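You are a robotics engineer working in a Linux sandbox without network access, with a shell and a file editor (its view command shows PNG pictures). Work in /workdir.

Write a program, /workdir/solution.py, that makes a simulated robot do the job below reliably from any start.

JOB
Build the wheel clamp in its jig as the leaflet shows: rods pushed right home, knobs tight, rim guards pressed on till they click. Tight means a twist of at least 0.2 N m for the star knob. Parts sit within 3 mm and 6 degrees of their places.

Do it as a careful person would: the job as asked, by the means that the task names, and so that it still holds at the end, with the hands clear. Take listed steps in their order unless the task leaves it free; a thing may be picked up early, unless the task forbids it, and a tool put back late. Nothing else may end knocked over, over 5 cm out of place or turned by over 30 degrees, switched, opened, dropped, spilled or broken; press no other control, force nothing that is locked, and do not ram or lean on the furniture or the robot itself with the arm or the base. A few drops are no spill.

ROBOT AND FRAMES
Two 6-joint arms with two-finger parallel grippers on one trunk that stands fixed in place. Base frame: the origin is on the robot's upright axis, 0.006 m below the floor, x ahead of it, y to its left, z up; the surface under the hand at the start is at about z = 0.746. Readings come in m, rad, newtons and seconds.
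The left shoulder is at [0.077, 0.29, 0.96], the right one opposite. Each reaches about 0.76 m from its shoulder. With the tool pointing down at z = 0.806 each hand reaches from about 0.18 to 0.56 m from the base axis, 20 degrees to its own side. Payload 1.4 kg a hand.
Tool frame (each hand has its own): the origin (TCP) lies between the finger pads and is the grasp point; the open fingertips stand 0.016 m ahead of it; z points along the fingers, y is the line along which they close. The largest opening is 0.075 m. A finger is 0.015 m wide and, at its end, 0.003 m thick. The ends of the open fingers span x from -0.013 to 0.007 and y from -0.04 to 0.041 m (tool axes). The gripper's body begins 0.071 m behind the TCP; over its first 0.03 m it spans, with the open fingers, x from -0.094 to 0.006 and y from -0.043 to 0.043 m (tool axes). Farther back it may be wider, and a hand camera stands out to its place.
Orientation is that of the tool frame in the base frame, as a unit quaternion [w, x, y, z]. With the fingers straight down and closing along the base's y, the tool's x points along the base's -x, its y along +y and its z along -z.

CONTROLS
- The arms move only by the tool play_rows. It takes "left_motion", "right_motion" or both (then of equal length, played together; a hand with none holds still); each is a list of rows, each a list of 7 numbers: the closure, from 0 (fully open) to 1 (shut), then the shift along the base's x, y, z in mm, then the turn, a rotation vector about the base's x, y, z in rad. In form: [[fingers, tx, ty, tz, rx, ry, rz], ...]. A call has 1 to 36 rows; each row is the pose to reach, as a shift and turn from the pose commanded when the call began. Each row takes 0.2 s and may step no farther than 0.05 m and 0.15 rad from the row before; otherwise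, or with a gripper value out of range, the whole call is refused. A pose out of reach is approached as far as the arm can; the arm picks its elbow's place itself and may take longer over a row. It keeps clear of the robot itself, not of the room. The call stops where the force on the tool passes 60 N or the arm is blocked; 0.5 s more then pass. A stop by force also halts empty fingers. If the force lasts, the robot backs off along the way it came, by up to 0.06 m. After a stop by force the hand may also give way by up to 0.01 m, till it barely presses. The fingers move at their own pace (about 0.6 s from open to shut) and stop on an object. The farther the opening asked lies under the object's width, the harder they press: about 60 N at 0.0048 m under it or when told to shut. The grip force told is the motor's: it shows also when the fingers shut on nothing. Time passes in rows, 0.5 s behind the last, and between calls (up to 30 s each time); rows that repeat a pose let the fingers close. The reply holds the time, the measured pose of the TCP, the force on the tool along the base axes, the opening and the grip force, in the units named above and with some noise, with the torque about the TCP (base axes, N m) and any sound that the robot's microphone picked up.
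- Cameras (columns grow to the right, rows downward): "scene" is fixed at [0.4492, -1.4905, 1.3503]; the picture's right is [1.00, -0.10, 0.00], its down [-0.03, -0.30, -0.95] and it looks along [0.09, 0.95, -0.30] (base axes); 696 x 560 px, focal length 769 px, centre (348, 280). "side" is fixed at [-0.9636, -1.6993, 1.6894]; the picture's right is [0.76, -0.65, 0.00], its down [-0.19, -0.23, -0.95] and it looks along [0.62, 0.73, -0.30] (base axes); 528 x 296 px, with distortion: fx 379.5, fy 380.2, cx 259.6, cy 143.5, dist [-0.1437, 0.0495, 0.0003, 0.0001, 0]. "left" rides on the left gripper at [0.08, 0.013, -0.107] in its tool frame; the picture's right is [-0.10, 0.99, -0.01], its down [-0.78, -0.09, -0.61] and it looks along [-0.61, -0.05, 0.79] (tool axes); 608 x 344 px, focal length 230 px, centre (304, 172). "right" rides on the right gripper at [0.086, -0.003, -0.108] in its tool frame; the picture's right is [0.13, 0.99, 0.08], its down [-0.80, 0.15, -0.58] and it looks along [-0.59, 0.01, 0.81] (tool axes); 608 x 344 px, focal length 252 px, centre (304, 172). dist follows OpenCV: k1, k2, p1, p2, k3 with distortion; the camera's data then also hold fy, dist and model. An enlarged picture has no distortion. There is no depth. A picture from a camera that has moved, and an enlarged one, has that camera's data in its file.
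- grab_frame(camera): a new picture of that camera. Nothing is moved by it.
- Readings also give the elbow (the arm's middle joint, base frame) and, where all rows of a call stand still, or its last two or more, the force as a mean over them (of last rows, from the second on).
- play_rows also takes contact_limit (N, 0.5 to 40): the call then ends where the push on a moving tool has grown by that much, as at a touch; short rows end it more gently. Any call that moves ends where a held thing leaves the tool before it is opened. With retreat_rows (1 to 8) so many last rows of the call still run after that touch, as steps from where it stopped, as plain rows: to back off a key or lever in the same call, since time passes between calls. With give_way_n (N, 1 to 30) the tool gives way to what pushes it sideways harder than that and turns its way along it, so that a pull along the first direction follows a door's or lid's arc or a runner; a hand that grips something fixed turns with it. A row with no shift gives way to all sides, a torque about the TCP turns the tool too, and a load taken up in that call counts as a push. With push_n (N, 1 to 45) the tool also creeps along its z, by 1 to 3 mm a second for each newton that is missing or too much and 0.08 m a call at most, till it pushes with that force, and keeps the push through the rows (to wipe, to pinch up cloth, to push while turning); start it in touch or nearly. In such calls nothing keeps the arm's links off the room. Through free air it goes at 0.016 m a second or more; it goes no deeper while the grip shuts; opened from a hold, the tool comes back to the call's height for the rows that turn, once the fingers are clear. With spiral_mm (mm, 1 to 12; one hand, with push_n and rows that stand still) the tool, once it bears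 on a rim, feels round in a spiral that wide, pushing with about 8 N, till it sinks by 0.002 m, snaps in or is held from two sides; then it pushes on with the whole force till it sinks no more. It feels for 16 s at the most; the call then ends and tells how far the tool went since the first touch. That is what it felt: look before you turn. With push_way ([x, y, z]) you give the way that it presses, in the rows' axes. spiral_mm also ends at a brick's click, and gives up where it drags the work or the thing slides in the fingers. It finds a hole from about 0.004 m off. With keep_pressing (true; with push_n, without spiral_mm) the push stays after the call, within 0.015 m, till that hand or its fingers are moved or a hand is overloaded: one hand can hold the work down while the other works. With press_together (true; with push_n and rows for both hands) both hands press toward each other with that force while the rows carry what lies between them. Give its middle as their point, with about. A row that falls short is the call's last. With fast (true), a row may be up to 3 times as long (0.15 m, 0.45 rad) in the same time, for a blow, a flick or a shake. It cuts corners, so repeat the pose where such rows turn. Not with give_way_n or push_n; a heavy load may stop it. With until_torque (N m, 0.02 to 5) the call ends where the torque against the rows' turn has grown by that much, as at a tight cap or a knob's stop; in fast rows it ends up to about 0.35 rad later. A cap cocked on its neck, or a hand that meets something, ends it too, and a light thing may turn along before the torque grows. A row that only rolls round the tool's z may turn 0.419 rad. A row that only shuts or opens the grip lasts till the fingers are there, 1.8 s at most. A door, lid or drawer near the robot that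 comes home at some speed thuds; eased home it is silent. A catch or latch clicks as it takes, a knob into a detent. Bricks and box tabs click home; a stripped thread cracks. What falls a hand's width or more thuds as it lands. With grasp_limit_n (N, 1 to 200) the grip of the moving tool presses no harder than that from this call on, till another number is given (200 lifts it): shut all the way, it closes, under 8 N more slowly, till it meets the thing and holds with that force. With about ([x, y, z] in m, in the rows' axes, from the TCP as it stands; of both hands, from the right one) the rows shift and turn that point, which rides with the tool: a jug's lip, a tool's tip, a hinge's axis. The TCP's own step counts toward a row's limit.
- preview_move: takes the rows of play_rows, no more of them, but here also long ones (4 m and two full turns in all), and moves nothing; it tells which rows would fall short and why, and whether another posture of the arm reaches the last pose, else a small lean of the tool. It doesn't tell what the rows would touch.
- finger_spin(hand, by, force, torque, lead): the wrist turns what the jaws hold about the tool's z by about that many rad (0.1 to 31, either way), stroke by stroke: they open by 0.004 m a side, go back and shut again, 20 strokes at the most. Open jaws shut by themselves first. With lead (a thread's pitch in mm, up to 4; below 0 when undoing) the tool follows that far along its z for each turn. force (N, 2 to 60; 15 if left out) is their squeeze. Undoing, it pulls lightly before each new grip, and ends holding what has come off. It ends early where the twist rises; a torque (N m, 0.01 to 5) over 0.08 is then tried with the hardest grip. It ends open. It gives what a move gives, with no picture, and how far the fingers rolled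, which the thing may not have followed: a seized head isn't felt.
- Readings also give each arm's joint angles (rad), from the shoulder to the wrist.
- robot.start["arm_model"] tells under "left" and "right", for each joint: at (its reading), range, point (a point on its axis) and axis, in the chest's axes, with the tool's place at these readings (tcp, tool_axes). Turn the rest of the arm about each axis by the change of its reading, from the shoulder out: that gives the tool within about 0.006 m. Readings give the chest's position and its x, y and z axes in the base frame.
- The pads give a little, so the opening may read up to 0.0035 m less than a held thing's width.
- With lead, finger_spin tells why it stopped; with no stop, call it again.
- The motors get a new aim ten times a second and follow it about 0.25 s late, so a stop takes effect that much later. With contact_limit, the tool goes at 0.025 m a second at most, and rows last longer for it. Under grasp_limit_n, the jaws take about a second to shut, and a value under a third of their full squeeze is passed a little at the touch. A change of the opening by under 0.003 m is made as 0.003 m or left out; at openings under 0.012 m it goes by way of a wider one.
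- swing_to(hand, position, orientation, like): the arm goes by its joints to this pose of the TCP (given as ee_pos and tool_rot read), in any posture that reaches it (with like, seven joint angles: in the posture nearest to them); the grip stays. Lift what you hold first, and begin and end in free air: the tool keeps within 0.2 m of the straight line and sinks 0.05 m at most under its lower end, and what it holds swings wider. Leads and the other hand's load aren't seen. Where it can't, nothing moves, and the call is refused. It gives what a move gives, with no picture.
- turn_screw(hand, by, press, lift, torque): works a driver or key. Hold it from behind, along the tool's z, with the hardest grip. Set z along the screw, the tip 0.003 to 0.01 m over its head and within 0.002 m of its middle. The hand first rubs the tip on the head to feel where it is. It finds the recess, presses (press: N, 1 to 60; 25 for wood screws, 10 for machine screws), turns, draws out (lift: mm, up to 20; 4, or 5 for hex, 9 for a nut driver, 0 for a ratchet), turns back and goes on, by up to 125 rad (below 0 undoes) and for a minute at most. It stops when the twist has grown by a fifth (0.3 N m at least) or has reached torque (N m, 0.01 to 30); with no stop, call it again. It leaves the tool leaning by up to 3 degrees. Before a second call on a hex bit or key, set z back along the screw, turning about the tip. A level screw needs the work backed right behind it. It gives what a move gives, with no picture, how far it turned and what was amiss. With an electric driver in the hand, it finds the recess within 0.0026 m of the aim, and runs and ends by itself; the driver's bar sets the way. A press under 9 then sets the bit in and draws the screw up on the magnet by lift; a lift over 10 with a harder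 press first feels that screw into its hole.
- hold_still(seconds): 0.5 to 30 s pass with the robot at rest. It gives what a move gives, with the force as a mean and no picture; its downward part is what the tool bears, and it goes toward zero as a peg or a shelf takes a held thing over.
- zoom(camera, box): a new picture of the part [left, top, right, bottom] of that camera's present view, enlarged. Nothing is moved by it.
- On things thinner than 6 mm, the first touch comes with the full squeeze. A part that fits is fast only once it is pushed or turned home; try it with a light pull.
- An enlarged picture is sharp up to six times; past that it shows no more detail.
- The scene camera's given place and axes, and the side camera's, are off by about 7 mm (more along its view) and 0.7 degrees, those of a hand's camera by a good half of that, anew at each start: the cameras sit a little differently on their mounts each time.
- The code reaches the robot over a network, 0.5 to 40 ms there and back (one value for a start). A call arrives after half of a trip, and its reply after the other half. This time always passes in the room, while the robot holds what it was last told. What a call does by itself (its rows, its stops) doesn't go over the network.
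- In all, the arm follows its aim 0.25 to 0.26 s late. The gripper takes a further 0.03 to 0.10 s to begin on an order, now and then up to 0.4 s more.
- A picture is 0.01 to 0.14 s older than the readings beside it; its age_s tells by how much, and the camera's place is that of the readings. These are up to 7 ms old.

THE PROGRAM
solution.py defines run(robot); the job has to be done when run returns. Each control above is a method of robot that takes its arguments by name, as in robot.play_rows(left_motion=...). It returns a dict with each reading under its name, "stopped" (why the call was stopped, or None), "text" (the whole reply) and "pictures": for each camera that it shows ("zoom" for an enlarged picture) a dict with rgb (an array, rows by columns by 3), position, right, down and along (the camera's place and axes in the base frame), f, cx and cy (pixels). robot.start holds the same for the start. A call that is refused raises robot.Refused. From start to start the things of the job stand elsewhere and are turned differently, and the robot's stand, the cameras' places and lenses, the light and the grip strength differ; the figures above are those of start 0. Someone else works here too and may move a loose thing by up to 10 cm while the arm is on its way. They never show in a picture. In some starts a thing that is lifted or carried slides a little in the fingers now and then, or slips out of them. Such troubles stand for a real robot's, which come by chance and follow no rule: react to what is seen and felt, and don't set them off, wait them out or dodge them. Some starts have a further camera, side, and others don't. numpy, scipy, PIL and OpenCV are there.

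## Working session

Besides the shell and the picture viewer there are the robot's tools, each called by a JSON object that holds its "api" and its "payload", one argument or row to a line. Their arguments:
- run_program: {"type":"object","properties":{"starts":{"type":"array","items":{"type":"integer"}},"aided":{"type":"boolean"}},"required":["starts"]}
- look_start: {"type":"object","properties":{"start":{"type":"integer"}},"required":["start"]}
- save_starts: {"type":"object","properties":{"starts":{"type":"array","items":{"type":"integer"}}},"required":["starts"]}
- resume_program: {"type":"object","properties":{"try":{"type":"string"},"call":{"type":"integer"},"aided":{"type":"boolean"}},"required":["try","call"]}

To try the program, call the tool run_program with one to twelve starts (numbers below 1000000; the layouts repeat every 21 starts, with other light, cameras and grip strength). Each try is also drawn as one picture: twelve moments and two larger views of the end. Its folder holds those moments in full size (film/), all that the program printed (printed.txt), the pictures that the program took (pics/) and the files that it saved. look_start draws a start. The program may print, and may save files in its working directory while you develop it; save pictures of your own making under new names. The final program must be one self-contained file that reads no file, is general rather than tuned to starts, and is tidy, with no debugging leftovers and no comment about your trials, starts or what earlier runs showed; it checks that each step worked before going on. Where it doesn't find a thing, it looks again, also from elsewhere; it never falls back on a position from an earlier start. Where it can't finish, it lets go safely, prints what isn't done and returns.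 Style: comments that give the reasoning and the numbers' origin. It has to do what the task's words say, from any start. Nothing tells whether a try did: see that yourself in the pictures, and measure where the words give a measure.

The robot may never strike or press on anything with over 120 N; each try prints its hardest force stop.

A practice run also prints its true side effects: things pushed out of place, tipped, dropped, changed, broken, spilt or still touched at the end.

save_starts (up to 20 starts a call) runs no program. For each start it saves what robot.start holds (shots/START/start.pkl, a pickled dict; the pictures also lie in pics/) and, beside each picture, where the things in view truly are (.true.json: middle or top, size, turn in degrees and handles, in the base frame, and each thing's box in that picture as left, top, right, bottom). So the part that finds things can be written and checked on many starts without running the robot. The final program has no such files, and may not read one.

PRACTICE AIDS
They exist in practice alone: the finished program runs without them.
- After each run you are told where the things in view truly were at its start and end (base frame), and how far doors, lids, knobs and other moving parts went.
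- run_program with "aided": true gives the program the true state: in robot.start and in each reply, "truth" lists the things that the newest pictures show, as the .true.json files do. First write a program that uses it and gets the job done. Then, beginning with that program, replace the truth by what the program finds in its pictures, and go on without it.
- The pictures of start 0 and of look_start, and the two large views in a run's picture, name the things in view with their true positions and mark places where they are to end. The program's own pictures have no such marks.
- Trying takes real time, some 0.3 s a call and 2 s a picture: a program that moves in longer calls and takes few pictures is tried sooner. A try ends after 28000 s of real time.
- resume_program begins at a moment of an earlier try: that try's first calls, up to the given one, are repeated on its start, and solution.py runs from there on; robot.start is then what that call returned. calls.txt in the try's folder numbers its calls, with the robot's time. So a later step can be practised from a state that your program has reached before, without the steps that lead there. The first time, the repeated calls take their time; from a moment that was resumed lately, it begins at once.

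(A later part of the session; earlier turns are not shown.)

```bash
cd /workdir && cat src/90_build.py src/95_run.py
```

```text
# ---------------------------------------------------------------------------------------------
# The steps. Each has two halves: one takes the part from the hand to its seat, and the other
# looks whether it is home and works on it till it is.
# ---------------------------------------------------------------------------------------------

HOME = 2.2  # mm that a part may seem off: the 3 allowed, less the error of a picture


def release(arm, seat, gap):
    seat.take(arm.load)
    arm.push(arm.tool, 0 * EZ, rows=2)
    let_go(arm, gap)
    seat.thing.T = seat.T


def press_home(bench, arm, seat, height):
    """Press the load down to where the tool has this height, and a guard on till it clicks. A push
    fit may take 42 N. The claws stand 20 mm outside the pockets and 70 mm over them, so the clamp's
    weight bears only 10 N there; what goes beyond that has to lean inwards by 20 in 70."""
    # Whatever happens now, it is not lifted again: a guard would take its claw along.
    seat.take(arm.load)
    arm.push(shifted(arm.tool, (height - arm.tool[2, 3]) * EZ), -6 * EZ, rows=6)
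    upright, inward = arm.tool, -np.sign(apply(inv(bench.jig.T), seat.T[:3, 3])[0]) * bench.jig.T[:3, 0]
    for force in range(10, 53, 6):
        if seat.name == 'rim guard' and not arm.clicked:
            arm.push(arm.tool, (force - 8) * 20 / 70 * inward - force * EZ, rows=2)
            P('   press', force, arm.force, arm.clicked)  #D
    seat.firm = arm.clicked
    arm.push(upright, -3 * EZ)


def set_bracket(bench, arm, seat):
    tool, gap = carry(bench, arm, seat, seat.way[0])
    home = tool @ arm.hold
    for _ in range(4):
        if lower(arm, offer(bench, arm, seat, home)[2, 3] - 1) < 3.5:
            return release(arm, seat, gap)
        P('MISSED')  #D
        arm.shift(20 * EZ)
    raise Trouble(f'the {seat.label} does not go into its pocket')


def set_upright(bench, arm, seat):
    height, gap = insert(bench, arm, seat, 6)
    press_home(bench, arm, seat, height)
    release(arm, seat, gap)


def seen_rise(bench, seat, arm, enough=HOME):
    """How many mm a part stands over its seat. The arm that has just left it looks first, if there
    is one; unless that shows less than `enough`, it is looked at from other sides too."""
    thing, sights, fits = seat.thing, [], []
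    headings = range(0, 60, 12) if thing.name == 'star knob' else [0]
    prior = spread((1, 1, 5), np.array([2, 2, 2 * len(headings)]) * DEG)
    for _ in range(3):
        arm = arm or bench.face(thing, thing.marks, lambda some: 4 * some[:, 2] + likeness(some, sights))
        view, arm = arm.look(np.vstack([thing.corners, circle(24) + seat.T[:3, 3] - 25 * EZ]), 12), None
        sights.append(unit(view.eye - thing.middle))
        seen = see_host(bench, seat, view)
        fit = max((refine(thing.shape, seen @ seat.T @ at(z=rise) @ spin(2, turn * DEG), [view], prior,
                          bench.hulls(thing, thing.middle), 2)
                   for rise in np.arange(0, seat.depth, 4) for turn in headings), key=lambda fit: fit.score)
        view.log['fits'].append((thing.name, fit.T))  #D
        P('seated %.2f' % fit.score, tw(twist_to(seen @ seat.T, fit.T)), terr(thing))  #D
        if fit.score > FOUND:
            # A lean of 4 degrees counts like standing just too high.
            rise = max((fit.T - seen @ seat.T)[2, 3], HOME - 4 + angle(fit.T[:3, 2], EZ) / DEG)
            if rise < enough:
                return rise
            fits.append((fit.score, rise, inv(seen) @ fit.T))
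    if not fits:
        raise Lost(thing, 'is not in its seat')
    _, rise, thing.T = max(fits, key=rating)
    return rise


def finish_upright(bench, seat, arm):
    thing = seat.thing
    for again in (True, True, True, False):
        # Short of its click a guard stands only 2 mm high. One that is seen right down after
        # several full pushes is on, even if nothing was heard.
        enough = HOME if seat.firm or thing.name != 'rim guard' else -math.inf if again else 1
        if seen_rise(bench, seat, arm, enough) < enough:
            return
        move = Move(bench, thing, Grasps(bench, thing, Place(thing.T)))
        P('AGAIN', move.cost)  #D
        if again and move.cost < np.inf and grasp(bench, move):
            arm = move.arm
            press_home(bench, arm, seat, arm.tool[2, 3] + (seat.T - thing.T)[2, 3])
            release(arm, seat, move.gap)
    raise Lost(thing, 'sits wrongly')


def sight_rod(bench, arm, seat, order):
    """Measure the held rod against the sliding bracket. The hand's own fingers hide the rod's tip,
    so the other hand looks, from above and from the side."""
    rod, tool = arm.load, arm.tool
    mouth = seat.depth - rod.shape.bounds[1, 2]
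    marks = apply(seat.T, np.arange(mouth + 10, mouth + 130, 15)[:, None] * EZ)
    views = []
    for liked in (EZ + bench.jig.T[:3, 0], -bench.jig.T[:3, 0] - EZ / 2)[::order]:
        other = bench.face(rod, marks[:5], lambda sights: -5 * sights @ liked, [bench.other(arm)])
        views.append(other.look(np.vstack([marks, seat.host.thing.corners]), 5))
        views[-1].T = inv(see_host(bench, seat, views[-1])) @ views[-1].T
        views[-1].log['T'] = views[-1].T; views[-1].log['fits'] = [(seat.host.name, seat.host.T)]  #D
    prior = spread(4, np.array([1, 4, 1]) * DEG, tool[:3, :3], apply(tool, PAD) - rod.middle)
    fit = fit_rod(rod.shape, rod.T, views, prior, 16, bench.hulls(rod) + arm.hulls())
    for view in views: view.log['fits'].append((rod.name, fit.T))  #D
    P('  rod %.2f' % fit.score, fit.count, tw(twist_to(rod.T, fit.T)), [unit(v.eye - marks[0]) for v in views])  #D
    if fit.score < FOUND:
        raise Trouble('the rod in the hand could not be seen')
    rod.T, arm.hold = fit.T, inv(tool) @ fit.T


def glide(arm, T, way, stride=20.0):
    """Move along `way` so as to end at T, and take out the drift across it after every stride.
    Gives up where the tool trails by 12 mm. Returns how far it is left short."""
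    ahead, count = unit(way), math.ceil(norm(way) / stride)
    goals = [arm.reading_for(shifted(T, share * way)) for share in np.linspace(-1, 0, count + 1)]
    for last, goal in zip(goals, goals[1:]):
        miss = twist_to(arm.reading, last)
        trailing = miss[:3] @ ahead
        P('    glide', tw(miss), arm.force)  #D
        if trailing > 12:
            break
        miss[:3] -= trailing * ahead
        arm.shift(twist_to(last, goal) + 0.6 * miss, 6)
    return (T[:3, 3] - arm.tool[:3, 3]) @ ahead


def line_up_rod(bench, arm, seat, home):
    """Hold the rod in line with its bores. Returns the tool's pose for the rod being home."""
    for attempt in range(3):
        sight_rod(bench, arm, seat, (-1) ** attempt)
        rod, tool = arm.load, home @ inv(arm.hold)
        miss = np.cross(apply(rod.T, rod.shape.bounds * EZ) - home[:3, 3], home[:3, 2])
        P('  miss', miss.ravel(), terr(rod))  #D
        tip = apply(inv(tool) @ seat.T, rod.shape.bounds[0] * EZ)
        arm.settle(shifted(tool, seat.way[0]), 1.0, 0.8, 8, tip, 0.6 * DEG)
        if np.abs(miss).max() < 4:
            break
    bench.park(bench.other(arm))
    return tool


def set_rod(bench, arm, seat):
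    rod, ahead, (outside, inside) = arm.load, -seat.T[:3, 2], seat.way
    tool, gap = carry(bench, arm, seat, outside - 20 * ahead)
    home = tool @ arm.hold
    arm.settle(shifted(tool, outside), 2, 2, square=0.6 * DEG)
    for _ in range(4):
        tool = line_up_rod(bench, arm, seat, home)
        short = glide(arm, shifted(tool, inside), inside - outside, 10)
        P('short %.1f' % short)  #D
        # A rod that butts against the carriage stays 22 mm short.
        if short < 12:
            release(arm, seat, gap)
            rod.T = shifted(seat.T, inside - short * ahead)
            return
        glide(arm, shifted(tool, outside), outside - inside + short * ahead)
    raise Trouble(f'the {seat.label} does not go into its bores')


def shove_rod(bench, seat):
    """Push a rod home by its tail, with the fingers leaning the way that it goes."""
    rod, ahead = seat.thing, -seat.T[:3, 2]
    way = (seat.T[:3, 3] - rod.middle) @ ahead * ahead
    tail = Grips([(8 + 8 * G[2, 2], 2 * ROD_RADIUS, [G])
                  for G in round_grips(LYING, ROD_HALF - 16, 6, range(-60, 61, 10)) if G[2, 2] < 0.01], bench.scale)
    place = Place(seat.T, (-way, 0 * EZ))
    move = Move(bench, rod, Grasps(bench, rod, place, tail))
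    if move.cost == np.inf:
        raise Trouble(f'the {seat.label} cannot be taken by its tail')
    arm, move.place, move.pick, move.put = move.arm, place, shifted(move.pick, -way), move.pick
    P('shove', arm.side, '%.1f' % move.cost, move.put[:3, 2], move.put[:3, 0], move.blocker(bench))  #D
    if make_room(bench, move):
        return
    bench.park(bench.other(arm))
    arm.opening = move.gap
    bench.travel(arm, shifted(move.pick, 25 * EZ))
    arm.settle(move.pick, 0.8, 0.8, 4)
    arm.set_gap(0)
    short = glide(arm, move.put, way)
    if short > 15:
        # Its tip has met a bore's edge; stirring the tail helps it in.
        P('STIR %.1f' % short)  #D
        for stir in circle(3, 0, 4) @ seat.T[:3, :3].T:
            arm.push(shifted(move.put, -short * ahead), 8 * ahead + stir)
        arm.push(arm.tool, 3 * ahead)
    else:
        arm.push(move.put, 18 * ahead, rows=8)
        P('push', tw(twist_to(arm.tool, move.put)), arm.force)  #D
        arm.push(move.put, 3 * ahead)
        seat.firm = True
    rod.T = shifted(seat.T, min((arm.tool - move.put)[:3, 3] @ ahead, 0) * ahead)
    let_go(arm, move.gap)


def rod_short(bench, seat):
    """By how many mm a rod's tail, seen from above, is short of home."""
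    rod, ahead = seat.thing, -seat.T[:3, 2]
    marks = apply(rod.T, (rod.shape.bounds[1, 2] - np.arange(-10, 35, 10))[:, None] * EZ)
    arm = bench.face(rod, marks, lambda sights: 5 * np.abs(sights @ ahead) - 2 * sights[:, 2])
    view = arm.look(np.vstack([marks, seat.host.thing.corners]), 15)
    view.T = inv(see_host(bench, seat, view)) @ view.T
    fit = fit_rod(rod.shape, rod.T, [view], spread((0.5, 0.5, 10), 0.2 * DEG, rod.T[:3, :3]), 10, bench.hulls(rod))
    view.log['T'] = view.T; view.log['fits'] = [(seat.host.name, seat.host.T), (rod.name, fit.T)]  #D
    P('rod short %.1f seen %.1f score %.2f' % ((seat.T - rod.T)[:3, 3] @ ahead, (seat.T - fit.T)[:3, 3] @ ahead, fit.score), fit.count)  #D
    return (seat.T - fit.T)[:3, 3] @ ahead


def finish_rod(bench, seat, _):
    last = math.inf
    for _ in range(6):
        if seat.firm:
            short = rod_short(bench, seat)
            seat.thing.T = seat.T @ at(z=short)
            # The brackets' play in their pockets makes a rod that is home seem up to 2 mm short.
            # Deep in the last bore nothing but its cap can stop it twice at the same spot.
            if short < HOME + 2 or last - 1 < short < 8:
                return
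            last = short
        shove_rod(bench, seat)
    raise Trouble(f'the {seat.label} does not go home')


KNOB_GAP = 48  # the star is 37 to 40 mm across
THREAD, PITCH = 7.2, 1.2  # mm that a knob runs down once it rests on the stud, and mm a turn
TIGHT = 0.5  # N m as read: the 0.2 asked for, with room for the joints' friction


def best_stroke(bench, seat):
    """The longest clockwise stroke that a hand can make on a knob: the arm and its tool poses.
    An upright hand seldom reaches that far, so a leaning one swings round the stud. Close to its
    joints' limits an arm is less exact, so a stroke there counts for a third."""
    knob, strokes = seat.thing, []
    grips = [G for G in knob.kind.grips.poses if G[1, 1] > 0.999 and G[0, 2] > -0.01 and G[2, 2] < 0]
    for arm, grip in itertools.product(bench.arms, grips):
        tools = seat.T @ spin(2, -np.arange(72) * 5 * DEG) @ grip
        slack = np.minimum(arm.joints(tools)[1], arm.joints(shifted(tools, 8 * EZ))[1])
        roomy = room_costs(bench, arm, knob, tools, KNOB_GAP) < 2.5
        for good, worth in ((roomy & (slack > 0.35), 3), (roomy & (slack > 0.1), 1)):
            for first in np.flatnonzero(good & ~np.roll(good, 1)):
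                count = np.roll(good, -first).argmin()
                spare = max(count - 37, 0) // 2
                strokes.append((worth * min(count, 37) - grip[0, 2], arm, np.roll(tools, -first, 0)[spare:count - spare]))
    return max(strokes, key=rating)[1:]


def knob_torque(arm, seat):
    """How hard (N m) a knob resists being turned clockwise. Friction alone shows as 0.1."""
    return (arm.torque + np.cross(arm.tool[:3, 3] - seat.T[:3, 3], arm.force) / 1000)[2]


def tighten(bench, seat):
    """Run a knob down stroke by stroke. A grip of 15 N slips at 0.3 to 0.9 N m, so the end of the
    thread is met softly. The last twist is given with the full grip, and measured."""
    arm, tools = best_stroke(bench, seat)
    bench.park(bench.other(arm))
    arm.opening, left = KNOB_GAP, THREAD * bench.scale
    bench.travel(arm, shifted(tools[0], 25 * EZ))
    while left > -THREAD / 2:
        view = arm.look(seat.thing.corners, 25)
        stroke = shifted(see_host(bench, seat, view) @ tools, max(left, 0) * EZ)
        stroke = stroke[arm.joints(stroke)[1] > 0]
        arm.settle(stroke[0], 2, 2, square=2 * DEG)
        arm.set_gap(0, 15)
        if arm.gap < 25:
            raise Lost(seat.thing, 'is not on its stud')
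        # Aiming 3 mm low keeps some newtons on the thread, so that it takes.
        path = arm.joints(shifted(stroke, -3 * EZ))[0]
        for k in range(0, len(path) - 1, 6):
            arm.follow(path[k:k + 7], 1.4)
            if knob_torque(arm, seat) > 0.25:
                arm.set_gap(0)
                arm.push(arm.tool, 0 * EZ, -1.1 * EZ)
                P('tight?', knob_torque(arm, seat), left, terr(seat.thing))  #D
                tight = knob_torque(arm, seat) > TIGHT
                arm.push(arm.tool, 0 * EZ, -0.2 * EZ, rows=2)
                if tight:
                    let_go(arm, KNOB_GAP)
                    return arm
                arm.set_gap(0, 15)
        left -= PITCH * (len(path) - 1) / 72
        arm.set_gap(KNOB_GAP)
        arm.follow(arm.joints(stroke)[0][::-1], 1.4)
    raise Trouble(f'the {seat.label} does not get tight')


def set_knob(bench, arm, seat):
    release(arm, seat, insert(bench, arm, seat, 4.5)[1])


def finish_knob(bench, seat, arm):
    if not seat.firm:
        arm = tighten(bench, seat)
    seat.firm = seen_rise(bench, seat, arm) < HOME
    if not seat.firm:
        raise Trouble(f'the {seat.label} binds short of its seat')


STEPS = {'guide rod': (set_rod, finish_rod), 'star knob': (set_knob, finish_knob),
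         **dict.fromkeys(('clamp claw', 'rim guard'), (set_upright, finish_upright)),
         **dict.fromkeys(POCKET_Y, (set_bracket, finish_upright))}


# ---------------------------------------------------------------------------------------------
# The job as a whole, and getting back on track after a slip or a part that someone has moved.
# ---------------------------------------------------------------------------------------------

def free_hands(bench):
    """Take off all force, lift the hands, and lay down whatever they still hold."""
    for arm in bench.arms:
        if arm.lag > 7:
            arm.push(arm.tool, 0 * EZ)
        if arm.load and arm.load.loose:
            with contextlib.suppress(Trouble):
                arm.set_gap(0)
                check_grip(arm)
                arm.shift(0.75 * HOVER * upwards(arm.tool))
                fit_hold(bench, arm, arm.look(arm.load.corners, 20))
                put_down(bench, arm, easiest_place(bench, arm))
        if arm.load:
            # As a last resort it is let down onto whatever lies under it.
            arm.load.lost |= arm.load.loose
            with contextlib.suppress(Trouble):
                lower(arm, bench.table, 5)
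            let_go(arm, arm.gap + SPARE[0])
        elif arm.tool[2, 3] < bench.table + 130:
            let_go(arm, arm.opening or arm.gap + SPARE[0])


def find_lost(bench):
    for thing in [thing for thing in bench.things if thing.lost]:
        bench.things.remove(thing)
        if thing.seat:
            thing.seat.thing, thing.seat.firm = None, False
        seek(bench, thing.kind, thing.middle)
    restock(bench)


def fetch_early(bench, tried):
    """For far parts the hand has to come in low, which it can only do while the jig is empty."""
    find_lost(bench)
    for thing in [thing for thing in bench.things if thing.name in SMALL_PARTS] * 6:
        if sum(norm(thing.middle - spot) < 20 for spot in tried) < 3 and cost_when_due(bench, thing, thing.T) > 4:
            tried.append(thing.middle)
            move = plan(bench, [thing])
            if not make_room(bench, move):
                perform(bench, move)


def build_in(bench, seat):
    place, finish = STEPS[seat.name]
    arm = None
    find_lost(bench)
    if seat.thing is None:
        arm = bring(bench, seat)
        place(bench, arm, seat)
    finish(bench, seat, arm)
    seat.done = True
    ckpt(bench, seat.label)  #D


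def persist(tries, step, bench, *arguments):
    """Do a step; if anything at all goes wrong in it, free the hands and begin it again."""
    for attempt in range(tries):
        try:
            if attempt:
                free_hands(bench)
            return step(bench, *arguments)
        except Exception as trouble:
            P('TROUBLE', trouble if isinstance(trouble, Trouble) else traceback.format_exc()); ckpt(bench, 'trouble')  #D
            if attempt == tries - 1:
                raise
            print(f'Trying again: {trouble}')
            bench.mishaps += [arm.tool for arm in bench.arms]


def run(robot):
    bench = Bench(robot)
    try:
        persist(3, calibrate, bench)
        persist(3, take_stock, bench)
        bench.seats = make_seats(bench)
        ckpt(bench, 'stock')  #D
        with contextlib.suppress(Trouble):
            persist(8, fetch_early, bench, [])
        ckpt(bench, 'early')  #D
        for seat in bench.seats:
            persist(6, build_in, bench, seat)
        print('The clamp is built.')
    except Exception as trouble:
        left = [seat.label for seat in bench.seats if not seat.done] or ['the whole clamp']
        print(f'Stopped: {trouble}. Not done: {", ".join(left)}.')
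            free_hands(bench)
    for arm in bench.arms:
        with contextlib.suppress(Trouble, robot.Refused):
            bench.park(arm)
```

```bash
cd /workdir && cat src/40_arm.py src/50_bench.py
```

```text
# ---------------------------------------------------------------------------------------------
# The arms. Link lengths and joint ranges are those of robot.start["arm_model"], put into a
# closed form: a turn about the upright, three pitch joints, a sideways joint and a roll.
# ---------------------------------------------------------------------------------------------

ARM_BASE = {'left': (60, 300, 960), 'right': (60, -300, 960)}
SHOULDER, UPPER_ARM, FOREARM, WRIST_LINK, ELBOW_BEND = 20, 264, 252.2, 73.8, 0.2398
TOOL = at(44, 0, 166.6)  # the tool frame, seen from the middle of the wrist
# The elbow is kept a little short of straight, where it could flip over.
JOINT_LOW = np.array([-1.9, -1.536, ELBOW_BEND + 0.15, -1.536, -1.536, -2.059])
JOINT_HIGH = np.array([1.9, 2.059, 3.054, 1.536, 1.536, 2.059])
WIDEST_GAP = 75
BLOCKED = 25  # N: more than friction alone ever shows
MOST_LAG = 0.31  # rad: a joint that stays 0.37 behind its aim counts as blocked
STIFFNESS = np.array([335, 335, 335, 12, 12, 12])  # N m per rad of lag, by the force readings

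# How an arm differs from its readings: joint offsets, sag of each joint per N m of its load, a
# twist of its whole working space and a twist of the camera on its bracket. These are the usual
# values and their spreads; the actual ones are measured at each start.
OFFSETS, SAG, SPACE_TWIST, CAMERA_TWIST = (slice(6 * k, 6 * k + 6) for k in range(4))
USUAL_ERRORS = np.r_[np.zeros(6), np.array([0, 0.03, 0.025, 0.35, 0.4, 0]) * DEG, np.zeros(12)]
ERROR_SPREAD = np.r_[np.array([0.7, 0.7, 0.7, 4, 4, 4, 0.01, 0.02, 0.02, 0.2, 0.4, 0.01]) * DEG,
                     15, 15, 15, np.full(3, 0.6 * DEG), 5, 5, 5, np.full(3, 0.4 * DEG)]
SPACE_MIDDLE = np.array([400, 0, -100])
# The twist of the space moves no joint by more than this, so it fades as the elbow straightens.
MOST_TWIST = 0.14


class Trouble(Exception):
    """A step did not work out."""


class Lost(Trouble):
    """A part has to be looked for anew."""

    def __init__(self, thing, why):
        super().__init__(f'a {thing.name} {why}')
        thing.lost = True


def links(q):
    """The frames of the six joints and of the tool, seen from the arm's base."""
    q = np.moveaxis(np.asarray(q, float), -1, 0)
    steps = (spin(2, q[0]), at(x=SHOULDER) @ spin(1, q[1]),
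             at(z=UPPER_ARM) @ spin(1, q[2] - ELBOW_BEND), at(z=FOREARM) @ spin(1, q[3] + ELBOW_BEND),
             at(z=WRIST_LINK) @ spin(0, q[4]), spin(2, q[5]), TOOL)
    return list(itertools.accumulate(steps, np.matmul))


def joints_for(T):
    """Joint angles for tool poses seen from the arm's base; too far gives a straight elbow."""
    wrist = T @ inv(TOOL)
    turn = np.arctan2(wrist[..., 1, 3], wrist[..., 0, 3])
    M = spin(2, -turn) @ wrist
    pitch = np.arctan2(M[..., 0, 2], M[..., 2, 2]) % (2 * math.pi)
    out = M[..., 0, 3] - SHOULDER - WRIST_LINK * np.sin(pitch)
    up = M[..., 2, 3] - WRIST_LINK * np.cos(pitch)
    bend = np.arccos(np.clip((out ** 2 + up ** 2 - UPPER_ARM ** 2 - FOREARM ** 2)
                             / (2 * UPPER_ARM * FOREARM), -1, 1))
    lift = np.arctan2(out, up) - np.arctan2(FOREARM * np.sin(bend), UPPER_ARM + FOREARM * np.cos(bend))
    return np.stack([turn, lift, bend + ELBOW_BEND, pitch - lift - bend - ELBOW_BEND,
                     -np.arcsin(np.clip(M[..., 1, 2], -1, 1)),
                     np.arctan2(M[..., 1, 0], M[..., 1, 1])], -1)


def in_range(q, margin):
    """Joint angles, brought `margin` inside their limits. An elbow that has to bend for this does
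    so in place, so that the hand comes back a little and does not sink."""
    q = q + np.maximum(JOINT_LOW[2] + margin - q[..., 2:3], 0) * [0, -0.5, 1, -0.5, 0, 0]
    return np.clip(q, JOINT_LOW + margin, JOINT_HIGH - margin)


def joint_twists(frames):
    """The tool's twist for a unit turn of each joint, one joint to a row."""
    points = np.stack([frame[..., :3, 3] for frame in frames], -2)
    axes = np.stack([frame[..., :3, k] for frame, k in zip(frames, (2, 1, 1, 1, 0, 2))], -2)
    return np.concatenate([np.cross(axes, points[..., 6:, :] - points[..., :6, :]), axes], -1)


def joint_errors(q, errors, most_twist=MOST_TWIST):
    """By how much the joints truly stand off their readings q."""
    frames = links(q)
    points, jacobian = np.stack([frame[..., :3, 3] for frame in frames], -2), joint_twists(frames)
    # Rough weights (kN) of the links behind each joint, taken at their middles.
    weights = 9.8e-3 * np.array([[0], [1.4], [1.0], [0.5], [0.4], [0.7]])
    middles = (points[..., :6, :] + points[..., 1:, :]) / 2
    middles[..., 4:, :] = points[..., 4:6, :] + frames[6][..., None, :3, 2] * [[20], [80]]
    behind = np.triu(np.ones((6, 6)))
    moments = behind @ (weights * middles) - behind @ weights * points[..., :6, :]
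    loads = (np.cross(moments, -EZ) * jacobian[..., 3:]).sum(-1)
    twist = errors[SPACE_TWIST] + np.zeros_like(loads)
    twist[..., :3] += np.cross(twist[..., 3:], points[..., 6, :] - SPACE_MIDDLE)
    twisted = np.linalg.solve(jacobian.swapaxes(-1, -2) + 1e-6 * np.eye(6), twist[..., None])[..., 0]
    twisted /= np.maximum(np.abs(twisted).max(-1, keepdims=True) / most_twist, 1)
    return errors[OFFSETS] + errors[SAG] * loads + twisted


def camera_pose(picture):
    axes = np.array([picture['right'], picture['down'], picture['along']]).T
    return pose(nearest_rotation(axes), 1000 * np.array(picture['position']))


def eased(count):
    """Fractions of a way for about `count` rows at full pace, with a soft start and end."""
    if count <= 1:
        return np.ones(1)
    paces = np.r_[0.35, 0.7, np.ones(math.ceil(max(count - 2, 0))), 0.65, 0.3]
    return np.cumsum(paces) / paces.sum()


class Arm:
    """One arm with its gripper and camera. `reading` and `aim` (the commanded pose) are in the
    robot's own terms; all other poses are true ones, with the arm's errors taken out."""

    def __init__(self, robot, side):
        self.robot, self.side = robot, side
        self.base = at(*ARM_BASE[side])
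        self.errors = USUAL_ERRORS.copy()
        self.clicked = False
        self.palette = None  # how its camera shows the mat
        self.load, self.hold = None, None  # the thing in the fingers, and its pose in the tool frame
        self.take(robot.start)
        self.aim, self.opening = self.reading, self.gap
        self.wide = robot.start['pictures'][side]
        self.told_mount = inv(self.reading) @ camera_pose(self.wide)

    def take(self, reply):
        w, x, y, z = reply[self.side + '_tool_rot']
        self.reading = pose(Rotation.from_quat([x, y, z, w]).as_matrix(),
                            1000 * np.array(reply[self.side + '_ee_pos']))
        self.gap = 1000 * reply[self.side + '_finger_gap']
        self.force = np.array(reply[self.side + '_force'], float)
        self.torque = np.array(reply[self.side + '_ft_torque'], float)
        self.stopped = reply.get('stopped')
        self.short_rows = re.findall(r'\d+', ''.join(re.findall(r'out of reach[^:]*: row ([\d, ]+)', reply.get('text', ''))))
        self.clicked |= any(word in reply.get('text', '') for word in ('click', 'snap'))
        if self.load:
            self.load.T = self.tool @ self.hold

    @property
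    def mount(self):
        return inv(nudged(np.eye(4), self.errors[CAMERA_TWIST])) @ self.told_mount

    def posture(self, reading):
        return joints_for(inv(self.base) @ reading)

    @property
    def q(self):
        return self.posture(self.reading)

    @property
    def lag(self):
        return norm((self.aim - self.reading)[:3, 3])

    @property
    def tool(self):
        return self.true_pose(self.reading)

    def true_pose(self, reading, most_twist=MOST_TWIST):
        q = joints_for(inv(self.base) @ reading)
        return self.base @ links(q + joint_errors(q, self.errors, most_twist))[6]

    def joints(self, T, rounds=3):
        """The joint readings at which the tool truly stands at T, and how far (rad) the nearest
        joint then is from its limit: below zero, T is out of reach."""
        true = joints_for(inv(self.base) @ T)
        q = true - self.errors[OFFSETS]
        for _ in range(rounds):
            q = true - joint_errors(q, self.errors)
        slack = np.minimum(q - JOINT_LOW, JOINT_HIGH - q).min(-1)
        return q, np.min([slack, 3 * (true[..., 2] - ELBOW_BEND - 0.05), self.own_room(q) / 100], 0)

    def own_room(self, q):
        """How much nearer the robot would let the hand come to its own stand and upper arm. It goes
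        by the readings and by rough shapes; these match what preview_move tells to some 8 mm."""
        def from_link(points, a, b):
            along = np.clip(((points - a) * (b - a)).sum(-1) / ((b - a) ** 2).sum(-1), 0, 1)
            return np.linalg.norm(points - a - along[..., None] * (b - a), axis=-1)

        balls = np.array([(*self.told_mount[:3, 3] - 17 * EZ, 17), (-46, 0, -181, 33)]
                         + [(x, side * y, z, radius) for side in (-1, 1)
                            for x, y, z, radius in ((0, 38, 4, 12), (-10, 43, -57, 27), (-67, 15, -65, 51))])
        _, shoulder, elbow, *_, tool = (frame[..., None, :3, :] for frame in links(q))
        points = (tool[..., :3] @ balls[:, :3, None])[..., 0] + tool[..., 3]
        beyond = np.abs(points + self.base[:3, 3] - STAND_Z * EZ) - STAND_HALF - 10 * EZ
        gaps = np.min([np.linalg.norm(np.maximum(beyond, 0), axis=-1), from_link(points, -130 * EZ, shoulder[..., 3]) - 45,
                       from_link(points, shoulder[..., 3], elbow[..., 3]) - 40], 0)
        return (gaps - balls[:, 3]).min(-1) - 8

    def skeleton(self, q):
        """Points from the elbow to the fingers; no part of the arm is over 65 mm from them."""
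        frames = [self.base @ frame for frame in links(q)]
        elbow, bend, wrist = (frame[..., :3, 3] for frame in frames[2:5])
        hand = [frames[6][..., :3, :] @ (x, 0, z, 1) for x, z in ((-50, -90), (70, -115), (-20, -35))]
        return np.stack([*np.linspace(elbow, bend, 5), wrist, *hand], -2)

    def hulls(self):
        """Solids round the whole hand, which the other camera cannot see past."""
        wrist = Hull([circle(50, z, 8) - 44 * EX for z in (-220, -90)])
        camera = Hull(apply(self.mount, [rectangle(16, 16, z) for z in (-28, 2)]))
        return [hull.moved(self.tool, 2) for hull in finger_hulls(self.gap) + [wrist, camera]]

    def play(self, path, trail=math.inf, **options):
        """Play one row for each set of joint readings, in calls so short that no turn in them nears
        180 degrees. After a stop, or a last row that falls short, the robot counts from where it is."""
        closure = float(np.clip(1 - self.opening / WIDEST_GAP, 0, 1))
        aims = self.base @ links(in_range(path, -0.02))[6]
        for first in range(0, len(aims), 30):
            part = aims[first:first + 30]
            rows = [[closure, *twist_to(self.aim, aim).tolist()] for aim in part]
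            self.take(self.robot.play_rows(**{self.side + '_motion': rows}, **options))
            self.aim = part[-1]
            lag, short = self.lag, str(len(rows)) in self.short_rows
            if self.stopped or short or lag > trail:
                self.aim = self.reading
                if self.stopped or lag > 12:
                    raise Trouble(f'the {self.side} arm did not get there ({self.stopped or "it fell short"})')

    def follow(self, path, pace=1.0):
        """Move through closely spaced joint readings, at `pace` times 28 mm or 0.1 rad a row."""
        aims = self.base @ links(path)[6]
        steps = [twist_to(a, b) for a, b in zip(aims, aims[1:])]
        rows = np.cumsum([0] + [max(norm(s[:3]) / 28, norm(s[3:]) / 0.1, joint / 0.1, 1e-6) / pace
                                for s, joint in zip(steps, np.abs(np.diff(path, axis=0)).max(1))])
        path = np.column_stack([np.interp(eased(rows[-1]) * rows[-1], rows, q) for q in path.T])
        self.play(path, trail=25)

    def shift(self, twist, pace=12.0, about=None):
        """Move the aim by a shift (3 numbers) or a twist (6), at `pace` mm a row."""
        twist = np.r_[twist, np.zeros(6 - len(twist))]
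        count = max(norm(twist[:3]), 150 * norm(twist[3:])) / pace
        pivot = self.aim[:3, 3] + (0 if about is None else about - self.tool[:3, 3])
        self.play(self.posture([shifted(turned(self.aim, t * twist[3:], pivot), t * twist[:3]) for t in eased(count)]))

    def reading_for(self, T):
        """Only the joints' limits count here: how near it may come to itself is the robot's affair."""
        q, slack = self.joints(T)
        if slack < min(-0.04, self.own_room(q) / 100):
            raise Trouble(f"out of the {self.side} arm's reach")
        return self.base @ links(q)[6]

    def settle(self, T, within=1.0, rise=1.5, tries=3, point=(0, 0, 0), square=1.2 * DEG):
        """Correct the aim till the tool is at T, and with it a point that rides on it: `within` mm
        sideways and `rise` mm in height. Each move errs anew by some 0.5 mm, so later ones count less."""
        wanted = self.reading_for(T) @ at(*point)
        for attempt in range(tries):
            miss = twist_to(self.reading @ at(*point), wanted)
            if norm(miss[3:]) < square:
                if norm(miss[:2]) < within and abs(miss[2]) < rise:
                    return
                miss[3:] /= 3
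            self.shift(miss * (0.95 if attempt == 0 or norm(miss[:3]) > 3 else 0.65), 6, apply(self.tool, point))
            if norm(self.force) > BLOCKED:
                raise Trouble(f'the {self.side} hand has met something')

    def push(self, T, force, torque=(0, 0, 0), rows=4):
        """Aim so that the pads, if the tool is held at T, press with this force and torque. Just
        aiming deeper would not do: the wrist is so soft that it only pushes along the fingers.
        What goes beyond the lag that an arm may keep is added for a moment only."""
        q, force = self.joints(T)[0], np.divide(force, 1000)
        twists = joint_twists(links(q))
        lag = twists @ np.r_[force, torque + np.cross(T[:3, :3] @ PAD, force)] / STIFFNESS
        first, kept = self.posture(self.aim), lag / max(np.abs(lag).max() / MOST_LAG, 1)
        rows = max(rows, math.ceil(np.abs(q + kept - first).sum() / 0.1))
        self.play(np.linspace(first, q + kept, rows + 1)[1:])
        jab = (lag - kept) @ twists
        rows = math.ceil(max(norm(jab[:3]) / 135, norm(jab[3:]) / 0.4))
        try:
            if rows:
                self.play(q + lag + np.outer(np.abs(np.linspace(-1, 1, 2 * rows + 1))[1:], kept - lag), fast=True)
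        except Trouble:
            if 'blocked' not in str(self.stopped):
                raise

    def set_gap(self, gap, squeeze=200):
        """Open or shut the fingers; they press with at most `squeeze` N."""
        self.opening = min(gap, WIDEST_GAP)
        self.play(self.posture([self.aim]), grasp_limit_n=squeeze)

    def view(self, picture=None, tool=None):
        """The view that a picture gives, or without one the view to expect from a tool pose."""
        lens = picture or self.wide
        if picture:
            self.reading = camera_pose(picture) @ inv(self.told_mount)
        blockers = [hull.moved(inv(self.mount), 1.2) for hull in finger_hulls(self.gap)]
        view = View(np.asarray(lens['rgb']), lens['f'], lens['cx'], lens['cy'],
                    (self.tool if tool is None else tool) @ self.mount, blockers)
        view.arm, view.reading = self, self.reading
        return view

    def look(self, points=None, margin=8.0):
        """Take a picture, enlarged so that it just holds the points with `margin` mm round them."""
        if points is None:
            return self.view(self.robot.grab_frame(camera=self.side)['pictures'][self.side])
        wide = self.view()
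        pixels = np.clip(wide.project(points) + 0.5, 0, wide.size)
        border = margin * wide.f / max(apply(inv(wide.T), points)[:, 2].mean(), 50)
        low, high = pixels.min(0) - border, pixels.max(0) + border
        size = wide.size * np.clip(((high - low) / wide.size).max(), 1 / 6, 1)
        corner = np.clip((low + high - size) / 2, 0, wide.size - size)
        reply = self.robot.zoom(camera=self.side, box=[*corner.tolist(), *(corner + size).tolist()])
        return self.view(reply['pictures']['zoom'])


# ---------------------------------------------------------------------------------------------
# The bench: what stands where, and how a hand gets about without touching it.
# ---------------------------------------------------------------------------------------------

ROOMY = 21.0  # mm of clearance beyond which more is of no use
UNSEEN = 90.0  # the tallest loose part, a claw, stands under this height even on a plate
SIGHT = 18 * DEG  # the middle of the camera's free sight, from the tool's z towards the fingers


class Bench:
    def __init__(self, robot):
        self.arms = [Arm(robot, 'right'), Arm(robot, 'left')]
        self.scale = 1.0
        self.kinds = make_kinds(self.scale)
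        self.things, self.seats = [], []
        self.mishaps = []  # where the hands were when something went wrong
        self.jig = None
        self.table = 746.0  # as the task gives it, till it is measured
        self.border = None  # of the mat, as lines
        self.unseen = UNSEEN  # the height up to which unknown things may stand on the bench

    def on_mat(self, points):
        """How far points lie inside the mat's border."""
        return -(points[..., :2] @ self.border[:, :2].T + self.border[:, 2]).max(-1)

    def but(self, thing):
        return [other for other in self.things if other is not thing]

    def hulls(self, without=None, near=None):
        """The solids that may hide something; with `near`, only those within 200 mm of it."""
        return [hull.moved(thing.T) for thing in self.but(without)
                if near is None or thing.distance(near[None], 0)[0] < 200
                for hull in thing.shape.hulls]

    def clearance(self, tools, balls, things, table=True):
        """For each tool pose, the least distance of the balls that ride on it from the things."""
        centres = (tools[:, :3].transpose(1, 0, 2).reshape(-1, 4)
                   @ np.vstack([balls[:, :3].T, np.ones(len(balls))])).reshape(3, -1)
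        radii = np.tile(balls[:, 3], len(tools))
        lows, highs = centres - radii - ROOMY, centres + radii + ROOMY
        free = ROOMY + np.minimum(lows[2] - self.table - self.unseen, 0) * table
        least, most = lows.min(1, initial=np.inf), highs.max(1, initial=-np.inf)
        for thing in things:
            low, high = thing.box
            if (least < high).all() and (most > low).all():
                near = np.flatnonzero((lows[2] < high[2]) & (lows[1] < high[1]) & (highs[1] > low[1])
                                      & (lows[0] < high[0]) & (highs[0] > low[0]))
                gaps = thing.distance(centres[:, near].T, ROOMY + radii[near]) - radii[near]
                free[near] = np.minimum(free[near], gaps)
        return free.reshape(len(tools), len(balls)).min(1)

    def motor_clearance(self, arm, tools):
        """The same for the wrist's motor, which stands out to one side and does not roll with the hand."""
        wrists = arm.base @ links(arm.posture(tools))[3]
        return self.clearance(wrists, np.array([[-56, 0, WRIST_LINK, 40]]), self.but(arm.load))

    def other(self, arm):
        return self.arms[arm is self.arms[0]]

    def apart(self, arm, q):
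        """For each posture, how far the arm stays from the other one."""
        other = self.other(arm).skeleton(self.other(arm).q)
        return np.linalg.norm(arm.skeleton(q)[:, :, None] - other, axis=3).min((1, 2)) - 2 * 65

    def leeway(self, arm, tools):
        """For each tool pose, how far the hand as it is now, and its load, stay from everything."""
        balls = hand_balls(max(arm.gap, arm.opening), arm.mount)
        if arm.load:
            balls = np.vstack([balls, arm.load.kind.balls(arm.hold)])
        return np.minimum(self.clearance(tools, balls, self.but(arm.load)), self.motor_clearance(arm, tools))

    def route(self, arm, T):
        """Joint readings that take the tool to T, or as near as it gets: up, across and down, as
        low as is safe."""
        first, last = arm.posture(arm.aim), in_range(arm.joints(T)[0], 0)
        ends = arm.true_pose(arm.base @ links([first, last])[6])
        best = (-math.inf, None)
        for height in self.table + np.array([0, 60, 90, 120, 150, 180, 220, 270]):
            for drawn_in in (0, 0.15, 0.35):
                over = ends.copy()
                over[:, 2, 3] = np.maximum(over[:, 2, 3], height)
                over[:, :2, 3] += drawn_in * (arm.base[:2, 3] - over[:, :2, 3])
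                stops = [first, *in_range(arm.joints(over)[0], 0.03), last]
                path = np.vstack([np.linspace(a, b, 2 + int(np.abs(b - a).max() / 0.025))
                                  for a, b in zip(stops, stops[1:])])
                tools = arm.true_pose(arm.base @ links(path)[6])
                free = np.min([self.leeway(arm, tools), self.apart(arm, path), arm.own_room(path) + 8], 0)
                gone = np.cumsum(np.r_[0, np.linalg.norm(np.diff(tools[:, :3, 3], axis=0), axis=1)])
                # The ends may be tight; away from them the path has to gain room, up to 18 mm.
                needed = np.minimum(np.minimum(free[0] + gone / 5, free[-1] + (gone[-1] - gone) / 5) - 2, 18)
                spare = (free - needed).min()
                if spare >= 0:
                    return path
                if spare > best[0] and free.min() > min(free[0], free[-1], 6) - 3:
                    best = (spare, path)
        if best[1] is None:
            raise Trouble(f'no free way for the {arm.side} hand')
        return best[1]

    def travel(self, arm, T):
        arm.follow(self.route(arm, T))
        # In free air friction accounts for 5 mm of lag at most; more is a lasting offset.
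        if arm.lag > 7:
            arm.aim = arm.reading

    def park(self, arm):
        """Hold a hand high over its own side of the bench, out of the other one's way."""
        outward = math.copysign(25 * DEG, arm.base[1, 3])
        T = arm.base @ spin(2, outward) @ at(260, 0, 0) @ facing(0, 15 * DEG)
        if norm(twist_to(arm.tool, T)[:3]) > 30:
            self.travel(arm, T)

    def viewpoints(self, arm, point, distances, slopes, rolls=(0,)):
        """Reachable, free tool poses that show a point in the camera's free sight, along lines
        `slopes` degrees from the upright. Returns them with their joint readings."""
        grid = np.array(list(itertools.product(distances, slopes, range(-180, 180, 15), rolls)), float)
        slope, towards, roll = grid[:, 1:].T * DEG
        tools = facing(towards, slope) @ spin(2, roll)
        tools[:, :3, 3] = point - grid[:, :1] * tools[:, :3, 2]
        tools = tools @ spin(1, SIGHT) @ at(*-arm.mount[:3, 3])
        q, slack = arm.joints(tools)
        good = (slack > 0.1) & (tools[:, 0, 3] > 170) & (np.abs(q[:, 0]) < 1.3) & (self.apart(arm, q) > 30)
        good[good] = self.leeway(arm, tools[good]) > 20
        return tools[good], q[good]

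    def vantage(self, arm, thing, marks, dislike):
        """The best tool pose from which the camera sees these points of a thing, and its cost."""
        middle = marks.mean(0)
        tools, q = self.viewpoints(arm, middle, (220, 280, 340, 400), (10, 25, 40, 55, 65), (-75, 0, 75))
        eyes = (tools @ arm.mount)[:, :3, 3]
        costs = (np.linalg.norm(eyes - middle, axis=1) / 150 + np.abs(q[:, 4:]).sum(1) + dislike(unit(eyes - middle))
                 + np.linalg.norm(tools[:, :3, 3] - arm.tool[:3, 3], axis=1) / 500)
        hulls = self.hulls(thing, middle) + self.other(arm).hulls()
        best = (math.inf, None)
        for k in np.argsort(costs):
            if costs[k] < best[0]:
                best = min(best, (costs[k] + 8 * hidden(eyes[k], marks, hulls).mean(), tools[k]), key=rating)
        return best

    def face(self, thing, marks, dislike, arms=None):
        """Bring whichever camera does it best into sight of these points, and return its arm.
        `dislike` gives a cost for each direction from the points to the camera."""
        cost, T, arm = min(((*self.vantage(arm, thing, marks, dislike), arm) for arm in arms or self.arms), key=rating)
        if T is None:
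            raise Trouble('no camera can get near enough')
        if not arms:
            self.park(self.other(arm))
        self.travel(arm, T)
        return arm
```

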